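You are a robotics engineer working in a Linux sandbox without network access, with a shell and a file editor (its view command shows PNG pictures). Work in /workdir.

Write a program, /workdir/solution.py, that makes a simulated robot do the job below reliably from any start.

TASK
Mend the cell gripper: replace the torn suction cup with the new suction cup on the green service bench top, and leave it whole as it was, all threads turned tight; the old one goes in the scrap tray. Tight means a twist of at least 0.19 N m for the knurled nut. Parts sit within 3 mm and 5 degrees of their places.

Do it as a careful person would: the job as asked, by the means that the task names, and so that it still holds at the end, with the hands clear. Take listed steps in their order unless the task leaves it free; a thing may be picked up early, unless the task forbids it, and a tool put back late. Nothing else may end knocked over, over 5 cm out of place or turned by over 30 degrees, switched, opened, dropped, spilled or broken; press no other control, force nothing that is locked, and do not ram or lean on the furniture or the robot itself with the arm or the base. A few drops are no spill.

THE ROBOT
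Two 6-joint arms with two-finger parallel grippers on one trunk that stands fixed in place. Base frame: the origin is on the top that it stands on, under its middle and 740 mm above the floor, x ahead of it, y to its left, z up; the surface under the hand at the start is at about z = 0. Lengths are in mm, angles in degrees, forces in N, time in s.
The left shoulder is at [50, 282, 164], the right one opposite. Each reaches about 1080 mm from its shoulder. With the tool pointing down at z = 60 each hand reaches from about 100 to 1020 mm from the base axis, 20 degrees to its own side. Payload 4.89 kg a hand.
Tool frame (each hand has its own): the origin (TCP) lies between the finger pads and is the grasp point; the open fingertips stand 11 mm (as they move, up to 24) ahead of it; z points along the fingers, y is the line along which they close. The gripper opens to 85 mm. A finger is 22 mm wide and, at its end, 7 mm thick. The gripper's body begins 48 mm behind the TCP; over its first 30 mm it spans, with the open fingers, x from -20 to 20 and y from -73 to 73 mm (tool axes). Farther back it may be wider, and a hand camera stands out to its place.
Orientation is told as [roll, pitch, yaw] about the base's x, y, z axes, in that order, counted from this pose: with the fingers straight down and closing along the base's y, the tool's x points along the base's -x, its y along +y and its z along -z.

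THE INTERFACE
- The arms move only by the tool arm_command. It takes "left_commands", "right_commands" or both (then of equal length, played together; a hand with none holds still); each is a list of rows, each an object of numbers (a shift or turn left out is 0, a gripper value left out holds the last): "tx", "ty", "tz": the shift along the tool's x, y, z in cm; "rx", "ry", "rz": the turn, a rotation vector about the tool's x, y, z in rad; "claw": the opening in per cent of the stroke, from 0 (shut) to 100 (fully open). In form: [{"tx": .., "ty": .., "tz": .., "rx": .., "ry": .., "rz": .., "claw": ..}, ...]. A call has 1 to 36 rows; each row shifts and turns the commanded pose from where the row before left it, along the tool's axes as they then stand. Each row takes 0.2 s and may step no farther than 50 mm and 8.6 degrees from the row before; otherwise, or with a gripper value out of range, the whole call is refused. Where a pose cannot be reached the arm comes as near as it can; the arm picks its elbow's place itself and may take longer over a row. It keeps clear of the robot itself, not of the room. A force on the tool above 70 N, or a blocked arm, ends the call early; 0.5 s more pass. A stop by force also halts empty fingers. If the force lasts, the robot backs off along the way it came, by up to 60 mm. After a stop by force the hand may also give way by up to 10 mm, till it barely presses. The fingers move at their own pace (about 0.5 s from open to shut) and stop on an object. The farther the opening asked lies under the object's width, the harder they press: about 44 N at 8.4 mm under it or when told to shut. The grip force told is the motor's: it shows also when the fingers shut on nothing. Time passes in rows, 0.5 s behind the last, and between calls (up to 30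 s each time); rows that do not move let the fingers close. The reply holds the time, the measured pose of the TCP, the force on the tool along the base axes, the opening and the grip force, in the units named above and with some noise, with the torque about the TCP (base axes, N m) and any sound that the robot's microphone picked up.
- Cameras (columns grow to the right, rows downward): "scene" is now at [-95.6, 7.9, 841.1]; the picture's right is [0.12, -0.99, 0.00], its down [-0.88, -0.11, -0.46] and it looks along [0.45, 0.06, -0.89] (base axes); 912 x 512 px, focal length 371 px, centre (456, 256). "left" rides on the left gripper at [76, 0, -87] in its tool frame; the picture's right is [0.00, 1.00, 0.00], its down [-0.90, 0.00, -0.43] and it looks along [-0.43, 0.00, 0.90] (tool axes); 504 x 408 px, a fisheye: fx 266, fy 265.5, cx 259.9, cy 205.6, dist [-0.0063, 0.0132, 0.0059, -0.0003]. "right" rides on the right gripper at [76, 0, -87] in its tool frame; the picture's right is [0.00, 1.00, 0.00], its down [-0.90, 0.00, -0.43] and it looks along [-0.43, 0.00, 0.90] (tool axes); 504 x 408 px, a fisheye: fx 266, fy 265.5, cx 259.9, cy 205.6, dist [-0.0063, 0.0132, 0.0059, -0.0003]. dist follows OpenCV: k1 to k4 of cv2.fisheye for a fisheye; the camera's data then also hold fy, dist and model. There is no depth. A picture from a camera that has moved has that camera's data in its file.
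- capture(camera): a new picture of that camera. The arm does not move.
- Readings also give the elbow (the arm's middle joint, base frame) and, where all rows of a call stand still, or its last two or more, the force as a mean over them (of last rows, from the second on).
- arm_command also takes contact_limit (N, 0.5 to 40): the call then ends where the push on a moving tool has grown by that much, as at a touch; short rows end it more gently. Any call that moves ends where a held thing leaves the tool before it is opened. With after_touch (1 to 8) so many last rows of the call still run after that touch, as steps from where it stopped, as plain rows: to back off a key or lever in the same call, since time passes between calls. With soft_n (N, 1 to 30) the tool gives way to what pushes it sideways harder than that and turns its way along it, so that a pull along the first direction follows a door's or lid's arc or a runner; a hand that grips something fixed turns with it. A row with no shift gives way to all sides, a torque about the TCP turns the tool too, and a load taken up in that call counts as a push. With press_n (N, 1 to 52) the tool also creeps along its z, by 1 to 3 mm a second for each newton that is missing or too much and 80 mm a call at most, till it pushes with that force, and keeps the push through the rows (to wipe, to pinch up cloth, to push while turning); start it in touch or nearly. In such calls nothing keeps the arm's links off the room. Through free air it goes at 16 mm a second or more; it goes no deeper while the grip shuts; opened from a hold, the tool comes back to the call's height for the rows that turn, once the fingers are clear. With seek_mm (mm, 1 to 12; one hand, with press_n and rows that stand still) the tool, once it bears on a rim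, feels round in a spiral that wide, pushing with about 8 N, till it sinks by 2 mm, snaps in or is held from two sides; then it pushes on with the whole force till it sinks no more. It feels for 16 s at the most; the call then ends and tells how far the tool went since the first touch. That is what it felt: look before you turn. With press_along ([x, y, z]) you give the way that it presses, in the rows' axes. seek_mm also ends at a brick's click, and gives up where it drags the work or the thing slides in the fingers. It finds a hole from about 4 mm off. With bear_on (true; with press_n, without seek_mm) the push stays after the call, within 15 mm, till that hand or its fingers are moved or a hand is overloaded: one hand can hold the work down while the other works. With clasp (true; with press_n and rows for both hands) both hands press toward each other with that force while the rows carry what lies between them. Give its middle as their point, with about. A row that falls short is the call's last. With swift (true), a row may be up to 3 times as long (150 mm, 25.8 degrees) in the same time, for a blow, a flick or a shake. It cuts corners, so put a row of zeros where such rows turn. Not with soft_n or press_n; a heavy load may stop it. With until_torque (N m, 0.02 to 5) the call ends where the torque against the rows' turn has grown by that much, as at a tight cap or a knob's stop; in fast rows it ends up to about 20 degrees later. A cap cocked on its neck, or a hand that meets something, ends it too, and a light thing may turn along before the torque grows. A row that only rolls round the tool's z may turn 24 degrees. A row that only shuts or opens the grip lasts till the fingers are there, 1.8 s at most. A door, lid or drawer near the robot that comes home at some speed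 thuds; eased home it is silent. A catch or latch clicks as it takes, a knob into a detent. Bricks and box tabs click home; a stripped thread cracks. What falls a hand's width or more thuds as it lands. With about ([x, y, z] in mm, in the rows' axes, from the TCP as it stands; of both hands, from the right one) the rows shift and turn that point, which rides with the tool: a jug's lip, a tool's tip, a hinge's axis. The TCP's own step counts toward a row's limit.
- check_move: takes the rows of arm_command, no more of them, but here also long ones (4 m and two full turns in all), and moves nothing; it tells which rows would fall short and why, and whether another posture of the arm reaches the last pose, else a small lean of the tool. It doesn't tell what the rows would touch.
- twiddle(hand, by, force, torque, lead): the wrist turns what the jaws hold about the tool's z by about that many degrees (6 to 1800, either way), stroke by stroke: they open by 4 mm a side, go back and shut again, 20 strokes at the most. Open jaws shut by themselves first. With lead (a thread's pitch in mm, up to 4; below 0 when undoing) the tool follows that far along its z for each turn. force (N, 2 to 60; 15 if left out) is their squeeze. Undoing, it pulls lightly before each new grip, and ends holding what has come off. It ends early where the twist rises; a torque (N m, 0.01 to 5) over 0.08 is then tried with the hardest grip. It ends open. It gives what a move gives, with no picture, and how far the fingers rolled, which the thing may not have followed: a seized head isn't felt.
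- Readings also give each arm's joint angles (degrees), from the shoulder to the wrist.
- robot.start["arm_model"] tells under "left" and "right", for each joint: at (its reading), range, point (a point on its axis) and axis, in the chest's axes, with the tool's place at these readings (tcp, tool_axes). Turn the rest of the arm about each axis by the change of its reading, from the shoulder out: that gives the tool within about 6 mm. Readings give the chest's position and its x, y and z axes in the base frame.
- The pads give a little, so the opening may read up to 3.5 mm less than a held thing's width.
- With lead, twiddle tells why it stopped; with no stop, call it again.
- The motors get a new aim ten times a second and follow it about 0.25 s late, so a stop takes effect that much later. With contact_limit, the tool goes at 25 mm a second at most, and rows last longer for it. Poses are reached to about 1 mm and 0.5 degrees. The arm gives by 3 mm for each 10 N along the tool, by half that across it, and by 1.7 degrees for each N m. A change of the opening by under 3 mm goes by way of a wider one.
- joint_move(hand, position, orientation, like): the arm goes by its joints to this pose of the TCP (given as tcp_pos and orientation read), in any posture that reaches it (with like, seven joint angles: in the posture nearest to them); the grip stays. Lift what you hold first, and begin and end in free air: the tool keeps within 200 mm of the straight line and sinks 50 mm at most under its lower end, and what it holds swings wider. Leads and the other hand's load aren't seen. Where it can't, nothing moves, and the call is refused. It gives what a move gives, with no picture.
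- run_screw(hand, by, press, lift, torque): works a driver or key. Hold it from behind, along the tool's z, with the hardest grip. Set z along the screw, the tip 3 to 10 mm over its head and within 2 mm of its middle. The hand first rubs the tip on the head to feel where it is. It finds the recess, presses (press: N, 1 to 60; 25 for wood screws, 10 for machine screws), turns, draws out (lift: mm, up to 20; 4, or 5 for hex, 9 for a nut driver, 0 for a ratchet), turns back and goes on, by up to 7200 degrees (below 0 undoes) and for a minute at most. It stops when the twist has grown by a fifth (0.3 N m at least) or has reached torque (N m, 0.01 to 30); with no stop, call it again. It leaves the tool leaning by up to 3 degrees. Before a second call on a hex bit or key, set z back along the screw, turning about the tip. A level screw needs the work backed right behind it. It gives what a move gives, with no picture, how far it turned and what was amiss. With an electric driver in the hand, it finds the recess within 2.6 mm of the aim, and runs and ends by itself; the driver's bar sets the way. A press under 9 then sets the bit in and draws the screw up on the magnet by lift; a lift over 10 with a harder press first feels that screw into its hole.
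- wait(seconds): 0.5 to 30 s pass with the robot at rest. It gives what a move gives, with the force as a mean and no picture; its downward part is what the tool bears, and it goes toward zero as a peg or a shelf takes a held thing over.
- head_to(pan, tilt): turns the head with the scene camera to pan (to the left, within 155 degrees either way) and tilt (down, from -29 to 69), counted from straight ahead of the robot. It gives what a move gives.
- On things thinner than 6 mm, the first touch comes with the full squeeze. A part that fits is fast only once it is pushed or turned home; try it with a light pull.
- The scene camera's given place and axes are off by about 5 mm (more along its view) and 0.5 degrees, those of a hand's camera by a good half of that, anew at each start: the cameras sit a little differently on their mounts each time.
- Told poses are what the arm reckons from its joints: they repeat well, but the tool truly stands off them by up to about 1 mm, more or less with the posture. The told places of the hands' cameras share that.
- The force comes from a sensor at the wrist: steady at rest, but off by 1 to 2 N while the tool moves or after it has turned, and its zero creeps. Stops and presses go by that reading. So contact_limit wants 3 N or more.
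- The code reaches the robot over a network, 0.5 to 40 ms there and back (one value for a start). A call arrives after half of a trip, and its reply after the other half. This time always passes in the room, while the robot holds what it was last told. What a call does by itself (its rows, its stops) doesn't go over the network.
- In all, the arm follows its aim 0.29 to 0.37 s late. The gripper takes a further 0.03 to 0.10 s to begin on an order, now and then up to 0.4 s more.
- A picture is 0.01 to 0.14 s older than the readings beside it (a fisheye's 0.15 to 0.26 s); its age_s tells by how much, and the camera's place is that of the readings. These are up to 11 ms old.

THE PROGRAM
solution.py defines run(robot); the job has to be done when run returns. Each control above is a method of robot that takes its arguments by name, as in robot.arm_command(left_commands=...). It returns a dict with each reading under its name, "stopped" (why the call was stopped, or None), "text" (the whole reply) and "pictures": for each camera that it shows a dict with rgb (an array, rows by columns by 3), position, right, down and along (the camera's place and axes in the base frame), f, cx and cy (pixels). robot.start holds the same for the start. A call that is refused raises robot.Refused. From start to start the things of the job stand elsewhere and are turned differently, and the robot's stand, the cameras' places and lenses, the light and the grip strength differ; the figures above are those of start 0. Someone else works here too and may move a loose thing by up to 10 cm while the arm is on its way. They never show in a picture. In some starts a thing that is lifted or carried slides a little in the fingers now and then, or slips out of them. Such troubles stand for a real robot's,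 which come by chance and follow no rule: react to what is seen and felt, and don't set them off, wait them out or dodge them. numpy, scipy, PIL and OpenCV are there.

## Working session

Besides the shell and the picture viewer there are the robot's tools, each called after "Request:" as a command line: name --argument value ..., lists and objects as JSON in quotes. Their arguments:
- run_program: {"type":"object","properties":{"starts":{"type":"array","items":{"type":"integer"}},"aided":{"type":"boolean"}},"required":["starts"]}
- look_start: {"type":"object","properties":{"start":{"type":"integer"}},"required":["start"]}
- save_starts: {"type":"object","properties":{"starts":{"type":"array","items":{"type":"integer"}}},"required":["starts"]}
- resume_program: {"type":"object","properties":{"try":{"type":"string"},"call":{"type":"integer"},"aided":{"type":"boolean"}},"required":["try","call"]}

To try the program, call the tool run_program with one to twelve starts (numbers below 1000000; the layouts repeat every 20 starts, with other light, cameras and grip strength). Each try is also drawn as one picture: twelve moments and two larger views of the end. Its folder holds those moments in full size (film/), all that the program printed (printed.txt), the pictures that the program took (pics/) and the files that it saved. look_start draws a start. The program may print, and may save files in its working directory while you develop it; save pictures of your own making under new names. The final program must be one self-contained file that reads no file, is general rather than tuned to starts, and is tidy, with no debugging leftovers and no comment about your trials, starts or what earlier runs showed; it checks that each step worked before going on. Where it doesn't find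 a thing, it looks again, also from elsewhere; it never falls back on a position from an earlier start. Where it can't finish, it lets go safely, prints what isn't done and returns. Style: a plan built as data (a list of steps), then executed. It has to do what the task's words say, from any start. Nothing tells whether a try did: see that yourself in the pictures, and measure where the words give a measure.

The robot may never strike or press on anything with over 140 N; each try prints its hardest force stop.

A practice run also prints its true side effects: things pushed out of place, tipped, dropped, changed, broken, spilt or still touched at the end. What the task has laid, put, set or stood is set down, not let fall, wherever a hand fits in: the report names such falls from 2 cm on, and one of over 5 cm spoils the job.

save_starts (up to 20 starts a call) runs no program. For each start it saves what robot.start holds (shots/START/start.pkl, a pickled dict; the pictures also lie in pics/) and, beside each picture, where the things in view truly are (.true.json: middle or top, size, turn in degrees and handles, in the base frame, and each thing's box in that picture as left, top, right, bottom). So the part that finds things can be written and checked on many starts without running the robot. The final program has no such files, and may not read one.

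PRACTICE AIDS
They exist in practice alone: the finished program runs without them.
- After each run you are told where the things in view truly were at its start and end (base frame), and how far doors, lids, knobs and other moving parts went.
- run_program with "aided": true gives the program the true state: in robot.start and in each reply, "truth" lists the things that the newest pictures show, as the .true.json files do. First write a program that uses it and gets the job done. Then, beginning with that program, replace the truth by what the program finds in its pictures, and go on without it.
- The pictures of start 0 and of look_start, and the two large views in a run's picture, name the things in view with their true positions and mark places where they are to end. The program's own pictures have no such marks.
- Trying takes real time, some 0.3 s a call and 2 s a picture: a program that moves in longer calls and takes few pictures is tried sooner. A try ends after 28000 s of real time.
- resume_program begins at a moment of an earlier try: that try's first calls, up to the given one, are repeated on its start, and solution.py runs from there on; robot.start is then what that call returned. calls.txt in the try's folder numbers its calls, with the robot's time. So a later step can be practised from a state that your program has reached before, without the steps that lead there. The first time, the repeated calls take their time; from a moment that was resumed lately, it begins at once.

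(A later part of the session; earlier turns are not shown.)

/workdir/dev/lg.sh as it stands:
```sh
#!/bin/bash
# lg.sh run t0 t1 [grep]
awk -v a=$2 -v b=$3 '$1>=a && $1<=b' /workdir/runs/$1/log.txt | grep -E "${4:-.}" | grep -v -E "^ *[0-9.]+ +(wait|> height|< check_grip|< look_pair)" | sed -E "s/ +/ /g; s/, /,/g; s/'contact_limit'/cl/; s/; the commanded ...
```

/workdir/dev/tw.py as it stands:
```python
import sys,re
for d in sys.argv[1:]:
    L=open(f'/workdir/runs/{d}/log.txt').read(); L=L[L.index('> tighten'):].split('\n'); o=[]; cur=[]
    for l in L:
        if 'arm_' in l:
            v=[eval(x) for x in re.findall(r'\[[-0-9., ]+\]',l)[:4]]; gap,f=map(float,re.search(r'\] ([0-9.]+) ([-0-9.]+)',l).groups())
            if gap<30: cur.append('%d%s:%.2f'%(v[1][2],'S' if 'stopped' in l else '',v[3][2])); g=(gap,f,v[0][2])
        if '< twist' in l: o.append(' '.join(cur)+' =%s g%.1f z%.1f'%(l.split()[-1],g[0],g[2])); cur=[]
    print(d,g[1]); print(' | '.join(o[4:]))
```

```bash
cd /workdir; python3 dev/tw.py 012_start6 012_start15 012_start9 012_start2 012_start1; grep -n "> tighten" runs/012_start15/log.txt; W=230 dev/lg.sh 012_start15 535 570
```

```text
012_start6 47.7
99:0.00 179:-0.37 173:-0.44 =0.03 g25.8 z136.8 | 99:0.01 179:-0.40 173:-0.40 =0.01 g25.2 z136.7 | 99:0.00 178:-0.39 172:-0.41 =0.02 g25.8 z136.2 | 99:-0.03 179:0.02 173:-0.10 =0.27 g25.8 z135.6 | -30:-0.21 -50:-0.12 =0.15 g25.2 z135.4 | -31:-0.28 -50:-0.12 =0.15 g25.2 z135.3 | -30:-0.11 -50:-0.15 =0.11 g25.2 z135.2 | -30:-0.22 -50:-0.17 =0.1 g25.2 z135.3 | -30:-0.16 -50:-0.18 =0.08 g25.2 z135.1 | -30:-0.18 -50:-0.18 =0.08 g25.2 z135.1 | -30:-0.12 -50:-0.18 =0.1 g25.2 z134.8 | -30:-0.15 -50:-0.20 =0.08 g25.2 z134.7 | -30:-0.10 -50:-0.18 =0.09 g25.5 z135.7 | -30:-0.12 -50:-0.22 =0.05 g25.5 z134.6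 | 99:-0.02 96S:-0.33 92:0.48 =0.47 g25.2 z134.7
012_start15 34.7
94:0.00 2S:0.09 -3:0.16 =0.01 g26.0 z140.0 | 94:0.01 -15S:0.12 -21:0.17 =0.02 g26.0 z139.7 | 94:-0.01 -15S:0.11 -21:0.18 =0.01 g26.0 z139.2 | 95:-0.01 0S:0.12 -6:0.16 =0.01 g26.0 z139.0 | 94:0.03 -18S:0.13 -24:0.18 =0.03 g25.7 z138.4 | 94:0.00 -20S:0.12 -26:0.15 =0.01 g25.7 z138.1 | 95:-0.03 -2S:0.08 -8:0.17 =0.03 g25.7 z138.5 | 94:0.02 -7S:0.10 -13:0.17 =0.02 g25.7 z138.1 | 94:0.02 -9S:0.12 -15:0.18 =0.03 g25.7 z137.6 | 95:-0.03 -3S:0.11 -9:0.18 =0.03 g26.0 z137.3 | 94:0.00 0S:0.12 -6:0.16 =0.01 g25.1 z136.4 | 94:-0.01 3S:0.11 -2:0.13 =0 g26.0 z137.1 | 94:0.03 -23S:0.17 -29:0.17 =0.02 g26.0 z136.4 | 95:-0.01 -1S:0.10 -7:0.15 =0.03 g25.7 z135.8 | 95:-0.01 -15S:0.10 -21:0.16 =0.03 g25.1 z135.3 | 94:0.00 -5S:0.09 -11:0.16 =0 g25.1 z135.8 | 94:-0.01 70S:-0.05 65:0.15 =0.1 g26.0 z135.8 | -35:0.16 -54:0.38 =0.17 g25.1 z135.8 | -35:0.20 -54:0.48 =0.27 g25.7 z134.7 | -35:0.21 -54:0.57 =0.34 g25.1 z135.9
012_start9 34.7
106:0.00 -173:-0.09 180:-0.08 =0.03 g26.0 z137.3 | 106:0.00 -173:-0.08 -179:-0.08 =0.02 g25.2 z136.7 | 106:0.00 -173:-0.08 -179:-0.06 =0.02 g26.0 z135.5 | 106:0.00 -94S:-0.32 -99:0.14 =0.24 g25.2 z135.5 | -23:-0.02 -42:0.22 =0.28 g25.2 z135.3 | -23:-0.08 -43:0.07 =0.14 g25.2 z135.1 | -23:-0.07 -43:0.14 =0.2 g26.0 z135.2 | -23:-0.01 -42:0.27 =0.33 g26.0 z135.1
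012_start2 38.2
90:0.01 -91S:0.13 -97:0.17 =0.04 g25.6 z139.1 | 90:0.01 -68S:0.11 -73:0.19 =0.02 g25.3 z138.2 | 90:-0.02 -62S:0.12 -68:0.18 =0.04 g25.9 z137.7 | 90:0.00 -82S:0.13 -87:0.17 =0.01 g25.6 z138.1 | 90:0.01 -59S:0.10 -65:0.14 =0.02 g25.6 z137.4 | 90:0.02 -98S:0.15 -104:0.18 =0.02 g25.3 z137.0 | 90:-0.02 -58S:0.14 -63:0.15 =0.02 g25.9 z136.2 | 90:0.01 -49S:0.10 -55:0.14 =0.01 g25.9 z135.7 | 90:0.01 -30S:0.07 -36:0.18 =0.05 g25.9 z135.4 | 90:0.01 69S:-0.09 64:0.16 =0.14 g25.9 z135.4 | -39:0.09 -59:0.35 =0.21 g25.3 z135.2 | -39:0.10 -58:0.47 =0.32 g25.9 z135.3
012_start1 40.8
94:0.01 174:-0.05 168:-0.04 =0.02 g26.0 z137.3 | 94:-0.02 174:-0.05 168:-0.06 =0 g25.6 z137.0 | 94:0.01 174:-0.05 168:-0.06 =0.02 g26.0 z135.8 | 95:-0.01 -103S:-0.25 -108:0.16 =0.22 g25.2 z135.5 | -35:-0.01 -54:0.21 =0.25 g25.2 z135.4 | -34:-0.01 -54:0.25 =0.31 g26.0 z135.3
517: 371.8  > tighten . nut
 536.7 a 29 {'until_torque': 0.16} [269.0,21.2,135.8] [-0.2,0.0,-5.9] [-0.3,1.1,2.6] [-0.34,0.11,0.09] 25.1 34.6 ['stopped in row 12 : the torque grew by the amount asked
 537.9 a 3 [269.0,21.1,135.8] [-0.2,0.0,-11.5] [-0.1,1.1,2.6] [-0.27,0.09,0.16] 25.1 35.8 
 537.9 > twist_on_letting_go .
 538.9 a 1 [269.0,21.1,135.8] [-0.2,0.0,-12.0] [-0.3,1.7,2.9] [-0.35,0.12,0.16] 38.4 0.1 
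 538.9 < twist_on_letting_go 0
 540.5 a 5 [269.0,21.1,135.5] [0.0,-0.1,95.5] [0.0,-0.3,0.1] [0.04,0.02,0.02] 38.4 0.2 
 541.4 a 1 [269.1,21.1,135.6] [-0.1,0.4,94.8] [0.1,0.2,-0.3] [-0.02,0.02,0.02] 38.4 0.0 
 542.4 a 1 [268.4,21.5,135.9] [0.0,0.5,94.8] [-2.1,-1.5,0.5] [-0.04,0.07,-0.01] 26.0 35.0 
 544.0 a 29 {'until_torque': 0.16} [268.5,21.3,135.8] [0.0,0.3,70.4] [0.1,0.8,1.2] [-0.11,0.02,-0.05] 26.0 35.5 ['stopped in row 4 : the torque grew by the amount asked
 545.2 a 3 [268.6,21.3,135.8] [0.0,0.3,65.1] [-0.3,0.1,1.3] [-0.05,0.01,0.15] 26.0 34.9 
 545.2 > twist_on_letting_go .
 546.2 a 1 [268.6,21.3,135.8] [0.0,0.3,64.6] [-0.2,0.2,0.7] [-0.09,0.01,0.05] 38.1 0.0 
 546.2 < twist_on_letting_go 0.1
 547.8 a 5 [268.4,21.2,135.5] [-0.2,0.2,-34.7] [-0.6,1.8,3.6] [-0.41,0.14,0.18] 38.1 0.1 
 548.6 a 1 [269.1,21.4,135.3] [0.1,-0.1,-35.1] [-0.7,1.7,3.5] [-0.41,0.14,0.18] 38.1 0.2 
 549.6 a 1 [268.8,20.5,135.7] [0.1,-0.2,-35.1] [0.3,-1.0,3.7] [-0.38,0.12,0.16] 25.7 34.2 
 551.7 a 7 [268.5,20.8,135.8] [-0.3,-0.3,-54.6] [-3.6,-2.4,4.4] [-0.45,0.15,0.38] 25.1 35.0 
 551.7 > twist_on_letting_go .
 553.1 a 1 [268.4,20.8,135.7] [-0.2,-0.3,-54.7] [-0.3,2.1,4.1] [-0.47,0.2,0.21] 38.4 0.0 
 553.1 < twist_on_letting_go 0.17
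 553.9 a 1 [269.0,22.2,135.6] [-0.2,-0.3,-35.0] [-0.2,1.6,3.7] [-0.39,0.17,0.19] 38.4 0.0 
 554.8 a 1 [268.2,20.9,134.5] [0.1,0.1,-35.1] [-0.6,1.6,3.6] [-0.39,0.11,0.2] 38.4 0.1 
 555.8 a 1 [268.3,20.9,134.8] [0.1,0.1,-35.1] [-0.6,1.5,4.0] [-0.4,0.14,0.2] 25.7 34.8 
 557.8 a 7 [268.2,20.8,134.7] [0.1,0.1,-54.6] [-0.2,1.8,4.1] [-0.6,0.38,0.48] 25.7 35.0 
 557.8 > twist_on_letting_go .
 558.8 a 1 [268.2,20.8,134.7] [0.1,0.1,-55.2] [-0.4,2.4,3.8] [-0.5,0.2,0.21] 37.5 0.0 
 558.8 < twist_on_letting_go 0.27
 559.6 a 1 [268.2,20.8,134.6] [0.1,0.1,-35.1] [-0.3,1.7,3.6] [-0.38,0.15,0.18] 37.5 0.0 
 560.5 a 1 [269.1,22.3,135.7] [0.1,0.1,-35.2] [-0.6,1.7,3.6] [-0.39,0.14,0.18] 37.5 0.0 
 561.5 a 1 [268.5,20.9,136.1] [-0.2,0.1,-35.3] [-2.9,-1.0,4.7] [-0.43,0.17,0.21] 26.0 35.0 
 563.5 a 7 [268.5,21.0,135.9] [-0.1,-0.1,-54.6] [-2.8,-2.2,3.9] [-0.61,0.37,0.57] 25.1 34.7 
 563.5 > twist_on_letting_go .
 564.9 a 1 [268.5,20.9,135.9] [-0.1,-0.1,-54.7] [-0.9,1.9,4.1] [-0.44,0.12,0.23] 38.4 0.0 
 564.9 < twist_on_letting_go 0.34
 564.9 > inspect .
 566.1 a 2 [269.1,21.8,189.7] [-0.1,0.0,-55.2] [-0.1,2.1,4.0] [-0.47,0.23,0.21] 38.4 0.0 
 566.1 > withdraw .
 567.3 a 3 [268.6,22.0,289.1] [-0.1,-0.1,-55.2] [-0.7,2.1,3.7] [-0.47,0.13,0.21] 38.4 0.1 
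 567.3 END cpu 14.407061467
```

```bash
cd /workdir; for s in 2 5 8; do echo == $s; awk '/> seat \. new cup/{f=1} /> seat \. plate/{f=0} f' runs/012_start$s/log.txt | grep -E "fit|GRIP|PIC|height|lower|seek|stopped" | sed -E 's/ +/ /g' | cut -c1-220; done
```

```text
== 2
 225.6 PIC v015 suct [306, 134, 26] t0 y30.0; reta [432, -28, 10] t0 y-90.0; knur [144, -101, 8] t0 y-89.0; torn [268, -185, 30] t0 y-103.0; scra [267, -185, 18] t0 y17.0
 227.6 PIC v016 suct [306, 134, 26] t0 y30.0; reta [432, -28, 10] t0 y-90.0; knur [144, -101, 8] t0 y-89.0; torn [268, -185, 30] t0 y-103.0; scra [267, -185, 18] t0 y17.0
 227.6 fit 2 (6,6,8,12,12,8) (<[305.3 133.5 0.6] tilt 0.3 yaw -0.0>,0.887)
 227.6 fit 2 (6,6,8,12,12,8) (<[313.6 132.7 3.8] tilt 10.2 yaw -91.1>,0.494)
 227.6 fit 2 (6,6,8,12,12,8) (<[333.6 133. 9.4] tilt 36.7 yaw -89.6>,0.242)
 227.6 fit 2 (6,6,8,12,12,8) (<[322.8 144.2 1.2] tilt 26.0 yaw -69.1>,0.355)
 227.6 fit 2 (3,3,0.2,0,0,3) (<[305.1 133.7 0. ] tilt 0.0 yaw -0.1>,0.894)
 239.2 PIC v017 suct [306, 134, 26] t0 y30.0; reta [432, -28, 10] t0 y-90.0; knur [144, -101, 8] t0 y-89.0; torn [268, -185, 30] t0 y-103.0; scra [267, -185, 18] t0 y17.0
 239.2 fit 1 (2,2,0,0,0,1) (<[305.2 133.5 0. ] tilt 0.0 yaw -0.1>,0.851)
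 244.6 GRIP <[ 3. -0. 54.3] tilt 179.9 yaw 169.7>
 252.7 PIC v018 suct [268, -68, 132] t1 y-51.0; reta [432, -28, 10] t0 y-90.0; knur [144, -101, 8] t0 y-89.0; torn [268, -185, 30] t0 y-103.0; scra [267, -185, 18] t0 y17.0
 252.7 fit 1 (1,1,0,0,0,1) (<[266.9 -69.1 105.5] tilt 0.3 yaw -80.3>,0.646)
 252.7 fit 1 (4,1,4,0,8,1) (<[266.9 -69.4 109.4] tilt 4.5 yaw -80.2>,0.826)
 252.7 GRIP <[ 1.2 -0.4 50.4] tilt 175.7 yaw 169.6>
 252.7 > lower . <[267.2 -67.4 64. ] tilt 0.0 yaw -80.0> 19
 259.2 arm_ l 19 {'contact_limit': 6.0} [267.6, -72.7, 118.4] [-0.1, 4.2, -90.2] [0.3, 0.3, 0.5] [-0.03, 0.03, 0.0] 12.8 38.2 ["stopped in row 15 (left hand): the force on the tool changed by as much as was asked; the co
 259.2 > height_over . <[267.2 -67.4 64. ] tilt 0.0 yaw -80.0>
 259.2 < height_over 4.23
 276.4 arm_ l 3 {'press_n': 8, 'seek_mm': 3} [267.9, -70.8, 118.1] [0.5, 2.8, -91.7] [0.1, 2.1, 5.3] [0.08, 0.16, -0.01] 12.8 38.5 ['the left tool went since the first touch: [0.1, 1.7, -0.4]']
 276.4 > height_over . <[267.2 -67.4 64. ] tilt 0.0 yaw -80.0>
 276.4 < height_over 3.83
== 5
 239.6 PIC v019 suct [218, 79, 26] t0 y-66.0; reta [527, 20, 10] t0 y-90.0; knur [214, -5, 8] t0 y-67.0; torn [318, -116, 30] t0 y-107.0; scra [317, -115, 18] t0 y153.0
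 241.7 PIC v020 suct [218, 79, 26] t0 y-66.0; reta [527, 20, 10] t0 y-90.0; knur [214, -5, 8] t0 y-67.0; torn [318, -116, 30] t0 y-107.0; scra [317, -115, 18] t0 y153.0
 241.7 fit 2 (6,6,8,12,12,8) (<[368.9 58.6 64. ] tilt 0.6 yaw -0.1>,0.95)
 241.7 fit 2 (6,6,8,12,12,8) (<[408.9 48.5 75.3] tilt 56.3 yaw -107.3>,0.486)
 241.7 fit 2 (6,6,8,12,12,8) (<[410.1 41.5 58.2] tilt 39.4 yaw -129.1>,0.406)
 241.7 fit 2 (6,6,8,12,12,8) (<[410.3 67.1 76.2] tilt 57.9 yaw -74.6>,0.527)
 241.7 fit 2 (6,6,8,12,12,8) (<[219. 79.2 -0.1] tilt 0.9 yaw 0.0>,0.888)
 241.7 fit 2 (6,6,8,12,12,8) (<[219. 79.4 0.2] tilt 1.1 yaw 1.2>,0.901)
 241.7 fit 2 (6,6,8,12,12,8) (<[228.6 103. 7.4] tilt 31.5 yaw -12.6>,0.234)
 241.7 fit 2 (6,6,8,12,12,8) (<[213.4 97.4 4.1] tilt 23.1 yaw 10.4>,0.275)
 241.7 fit 2 (6,6,8,12,12,8) (<[369.4 79.7 64. ] tilt 0.4 yaw 0.1>,0.963)
 241.7 fit 2 (6,6,8,12,12,8) (<[406.6 85.2 71.4] tilt 50.5 yaw -106.5>,0.477)
 241.7 fit 2 (6,6,8,12,12,8) (<[407.8 85.3 72.8] tilt 52.5 yaw -98.5>,0.515)
 241.7 fit 2 (6,6,8,12,12,8) (<[409.2 53.2 74. ] tilt 57.5 yaw -132.4>,0.299)
 241.7 fit 2 (3,3,0.2,0,0,3) (<[369.4 79.7 0. ] tilt 0.0 yaw 0.1>,0)
 248.6 PIC v021 suct [218, 79, 26] t0 y-66.0; reta [527, 20, 10] t0 y-90.0; knur [214, -5, 8] t0 y-67.0; torn [318, -116, 30] t0 y-107.0; scra [317, -115, 18] t0 y153.0
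 250.7 PIC v022 suct [218, 79, 26] t0 y-66.0; reta [527, 20, 10] t0 y-90.0; knur [214, -5, 8] t0 y-67.0; torn [318, -116, 30] t0 y-107.0; scra [317, -115, 18] t0 y153.0
 250.7 fit 2 (6,6,8,12,12,8) (<[220.6 78.5 1.1] tilt 0.6 yaw -0.0>,0.919)
 250.7 fit 2 (6,6,8,12,12,8) (<[246.1 77.4 9.2] tilt 37.3 yaw -82.8>,0.422)
 250.7 fit 2 (6,6,8,12,12,8) (<[243.4 75.6 7.2] tilt 34.0 yaw -92.0>,0.473)
 250.7 fit 2 (6,6,8,12,12,8) (<[242.8 78. 7.1] tilt 32.0 yaw -89.9>,0.451)
 250.7 fit 2 (3,3,0.2,0,0,3) (<[219.7 78.6 0.1] tilt 0.0 yaw -0.0>,0.904)
 255.5 PIC v023 suct [218, 79, 26] t0 y-66.0; reta [527, 20, 10] t0 y-90.0; knur [214, -5, 8] t0 y-67.0; torn [318, -116, 30] t0 y-107.0; scra [317, -115, 18] t0 y153.0
 257.6 PIC v024 suct [218, 79, 26] t0 y-66.0; reta [527, 20, 10] t0 y-90.0; knur [214, -5, 8] t0 y-67.0; torn [318, -116, 30] t0 y-107.0; scra [317, -115, 18] t0 y153.0
 257.6 fit 2 (6,6,8,12,12,8) (<[370.3 58.8 63.7] tilt 0.9 yaw 0.0>,0.907)
 257.6 fit 2 (6,6,8,12,12,8) (<[356.4 55.8 63.5] tilt 22.5 yaw 110.2>,0.633)
 257.6 fit 2 (6,6,8,12,12,8) (<[363.1 58.8 62.9] tilt 10.6 yaw 68.0>,0.781)
 257.6 fit 2 (6,6,8,12,12,8) (<[409.2 48.2 75. ] tilt 56.4 yaw -107.5>,0.505)
 257.6 fit 2 (6,6,8,12,12,8) (<[219.2 79.1 0.6] tilt 0.7 yaw 0.0>,0.934)
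 257.6 fit 2 (6,6,8,12,12,8) (<[219.6 79.5 0.8] tilt 1.3 yaw -10.5>,0.843)
 257.6 fit 2 (6,6,8,12,12,8) (<[219.1 79.4 0.9] tilt 1.0 yaw 0.3>,0.907)
 257.6 fit 2 (6,6,8,12,12,8) (<[214.6 89.6 2. ] tilt 13.8 yaw 10.3>,0.319)
 257.6 fit 2 (6,6,8,12,12,8) (<[369.8 79.7 63.9] tilt 0.5 yaw 0.0>,0.97)
 257.6 fit 2 (6,6,8,12,12,8) (<[409.7 86.1 75.4] tilt 56.3 yaw -90.8>,0.533)
 257.6 fit 2 (6,6,8,12,12,8) (<[406.9 85.4 70.9] tilt 50.4 yaw -106.8>,0.5)
 257.6 fit 2 (6,6,8,12,12,8) (<[408.4 79.4 72.2] tilt 52.2 yaw -101.8>,0.437)
 257.6 fit 2 (3,3,0.2,0,0,3) (<[369.8 79.7 0. ] tilt 0.0 yaw 0.0>,0)
 265.6 PIC v025 suct [218, 79, 26] t0 y-66.0; reta [527, 20, 10] t0 y-90.0; knur [214, -5, 8] t0 y-67.0; torn [318, -116, 30] t0 y-107.0; scra [317, -115, 18] t0 y153.0
 267.7 PIC v026 suct [218, 79, 26] t0 y-66.0; reta [527, 20, 10] t0 y-90.0; knur [214, -5, 8] t0 y-67.0; torn [318, -116, 30] t0 y-107.0; scra [317, -115, 18] t0 y153.0
 267.7 fit 2 (6,6,8,12,12,8) (<[219.1 78.3 -0.2] tilt 0.8 yaw 0.1>,0.915)
 267.7 fit 2 (6,6,8,12,12,8) (<[207.8 107.6 2.7] tilt 39.4 yaw 19.3>,0.426)
 267.7 fit 2 (6,6,8,12,12,8) (<[211.3 106.3 4.4] tilt 36.8 yaw 11.4>,0.385)
 267.7 fit 2 (6,6,8,12,12,8) (<[205.3 109.2 1.6] tilt 42.4 yaw 26.2>,0.399)
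 267.7 fit 2 (3,3,0.2,0,0,3) (<[219.5 78.6 0. ] tilt 0.0 yaw 0.1>,0.905)
 271.9 PIC v027 suct [218, 79, 26] t0 y-66.0; reta [527, 20, 10] t0 y-90.0; knur [214, -5, 8] t0 y-67.0; torn [318, -116, 30] t0 y-107.0; scra [317, -115, 18] t0 y153.0
 274.0 PIC v028 suct [218, 79, 26] t0 y-66.0; reta [527, 20, 10] t0 y-90.0; knur [214, -5, 8] t0 y-67.0; torn [318, -116, 30] t0 y-107.0; scra [317, -115, 18] t0 y153.0
 274.0 fit 2 (6,6,8,12,12,8) (<[219.4 78.7 -0. ] tilt 0.1 yaw -0.0>,0.921)
 274.0 fit 2 (6,6,8,12,12,8) (<[246.8 90.6 10. ] tilt 36.7 yaw -61.7>,0.213)
 274.0 fit 2 (6,6,8,12,12,8) (<[219.6 78.8 0.1] tilt 0.3 yaw -50.0>,0.848)
 274.0 fit 2 (6,6,8,12,12,8) (<[218.1 79.4 0.9] tilt 1.8 yaw 71.2>,0.695)
 274.0 fit 2 (3,3,0.2,0,0,3) (<[219.4 78.7 0. ] tilt 0.0 yaw -0.0>,0.92)
 284.0 PIC v029 suct [218, 79, 26] t0 y-66.0; reta [527, 20, 10] t0 y-90.0; knur [214, -5, 8] t0 y-67.0; torn [318, -116, 30] t0 y-107.0; scra [317, -115, 18] t0 y153.0
 284.0 fit 1 (2,2,0,0,0,1) (<[219.4 78.7 0. ] tilt 0.0 yaw -0.0>,0.957)
 289.6 GRIP <[-0.9 0.5 53.8] tilt 179.6 yaw -140.1>
 297.5 PIC v030 suct [369, -17, 131] t0 y-16.0; reta [527, 20, 10] t0 y-90.0; knur [214, -5, 8] t0 y-67.0; torn [318, -116, 30] t0 y-107.0; scra [317, -115, 18] t0 y153.0
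 297.5 fit 1 (1,1,0,0,0,1) (<[370.3 -16.8 104.9] tilt 0.4 yaw 50.3>,0.556)
 297.5 fit 1 (4,1,4,0,8,1) (<[370.1 -17.4 109. ] tilt 3.7 yaw 50.3>,0.818)
 297.5 GRIP <[-0.3 -0.1 49.7] tilt 175.8 yaw -140.1>
 297.5 > lower . <[369.2 -17.4 64. ] tilt 0.0 yaw 50.1> 19
 303.8 arm_ l 19 {'contact_limit': 6.0} [369.1, -14.1, 117.9] [0.1, 4.1, 89.7] [0.6, -0.1, 1.5] [0.04, 0.07, -0.02] 13.0 38.8 ["stopped in row 15 (left hand): the force on the tool changed by as much as was asked; the co
 303.8 > height_over . <[369.2 -17.4 64. ] tilt 0.0 yaw 50.1>
 303.8 < height_over 4.36
 310.1 arm_ l 3 {'press_n': 8, 'seek_mm': 3} [367.7, -16.2, 117.5] [-0.6, 3.3, 91.3] [-0.2, -0.1, -0.6] [-0.02, -0.03, -0.02] 13.0 39.2 ['the left tool went since the first touch: [-1.4, -1.9, -0.3]', 'stopped in row 3 (
 310.1 > height_over . <[369.2 -17.4 64. ] tilt 0.0 yaw 50.1>
 310.1 < height_over 3.92
== 8
 225.0 PIC v015 suct [341, 24, 26] t0 y-46.0; reta [575, 20, 10] t0 y-89.0; knur [286, -30, 8] t0 y-66.0; torn [419, -169, 30] t0 y-98.0; scra [418, -169, 18] t0 y-90.0
 227.0 PIC v016 suct [341, 24, 26] t0 y-46.0; reta [575, 20, 10] t0 y-89.0; knur [286, -30, 8] t0 y-66.0; torn [419, -169, 30] t0 y-98.0; scra [418, -169, 18] t0 y-90.0
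 227.0 fit 2 (6,6,8,12,12,8) (<[342. 24.7 0.2] tilt 0.4 yaw 0.0>,0.92)
 227.0 fit 2 (6,6,8,12,12,8) (<[341.9 25.3 0.6] tilt 1.2 yaw 0.1>,0.88)
 227.0 fit 2 (6,6,8,12,12,8) (<[336.9 44.8 5.2] tilt 24.6 yaw 10.5>,0.318)
 227.0 fit 2 (6,6,8,12,12,8) (<[345.4 37.7 2.1] tilt 15.9 yaw -10.2>,0.342)
 227.0 fit 2 (3,3,0.2,0,0,3) (<[342. 24.4 0. ] tilt 0.0 yaw 0.0>,0.887)
 237.5 PIC v017 suct [341, 24, 26] t0 y-46.0; reta [575, 20, 10] t0 y-89.0; knur [286, -30, 8] t0 y-66.0; torn [419, -169, 30] t0 y-98.0; scra [418, -169, 18] t0 y-90.0
 237.5 fit 1 (2,2,0,0,0,1) (<[342.2 24.4 0. ] tilt 0.0 yaw 0.0>,0.948)
 242.8 GRIP <[ 0.4 -0.1 52.6] tilt 179.8 yaw -120.3>
 248.6 PIC v018 suct [418, -17, 131] t0 y-16.0; reta [575, 20, 10] t0 y-89.0; knur [286, -30, 8] t0 y-66.0; torn [419, -169, 30] t0 y-98.0; scra [418, -169, 18] t0 y-90.0
 248.6 fit 1 (1,1,0,0,0,1) (<[419.3 -17. 105.7] tilt 0.3 yaw 30.1>,0.783)
 248.6 fit 1 (4,1,4,0,8,1) (<[419.5 -16.8 107.6] tilt 2.5 yaw 30.1>,0.761)
 248.6 GRIP <[ 0.8 -0.8 52.6] tilt 179.8 yaw -120.3>
 248.6 > lower . <[418.9 -17. 64. ] tilt 0.0 yaw 30.2> 19
 255.3 arm_ l 19 {'contact_limit': 6.0} [418.6, -15.8, 116.9] [-0.2, -0.4, 90.3] [0.6, -0.2, 0.6] [0.0, 0.08, 0.02] 12.7 41.6 ["stopped in row 18 (left hand): the force on the tool changed by as much as was asked; the co
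 255.3 > height_over . <[418.9 -17. 64. ] tilt 0.0 yaw 30.2>
 255.3 < height_over 0.314
 255.3 > height_over . <[418.9 -17. 64. ] tilt 0.0 yaw 30.2>
 255.3 < height_over 0.314
```

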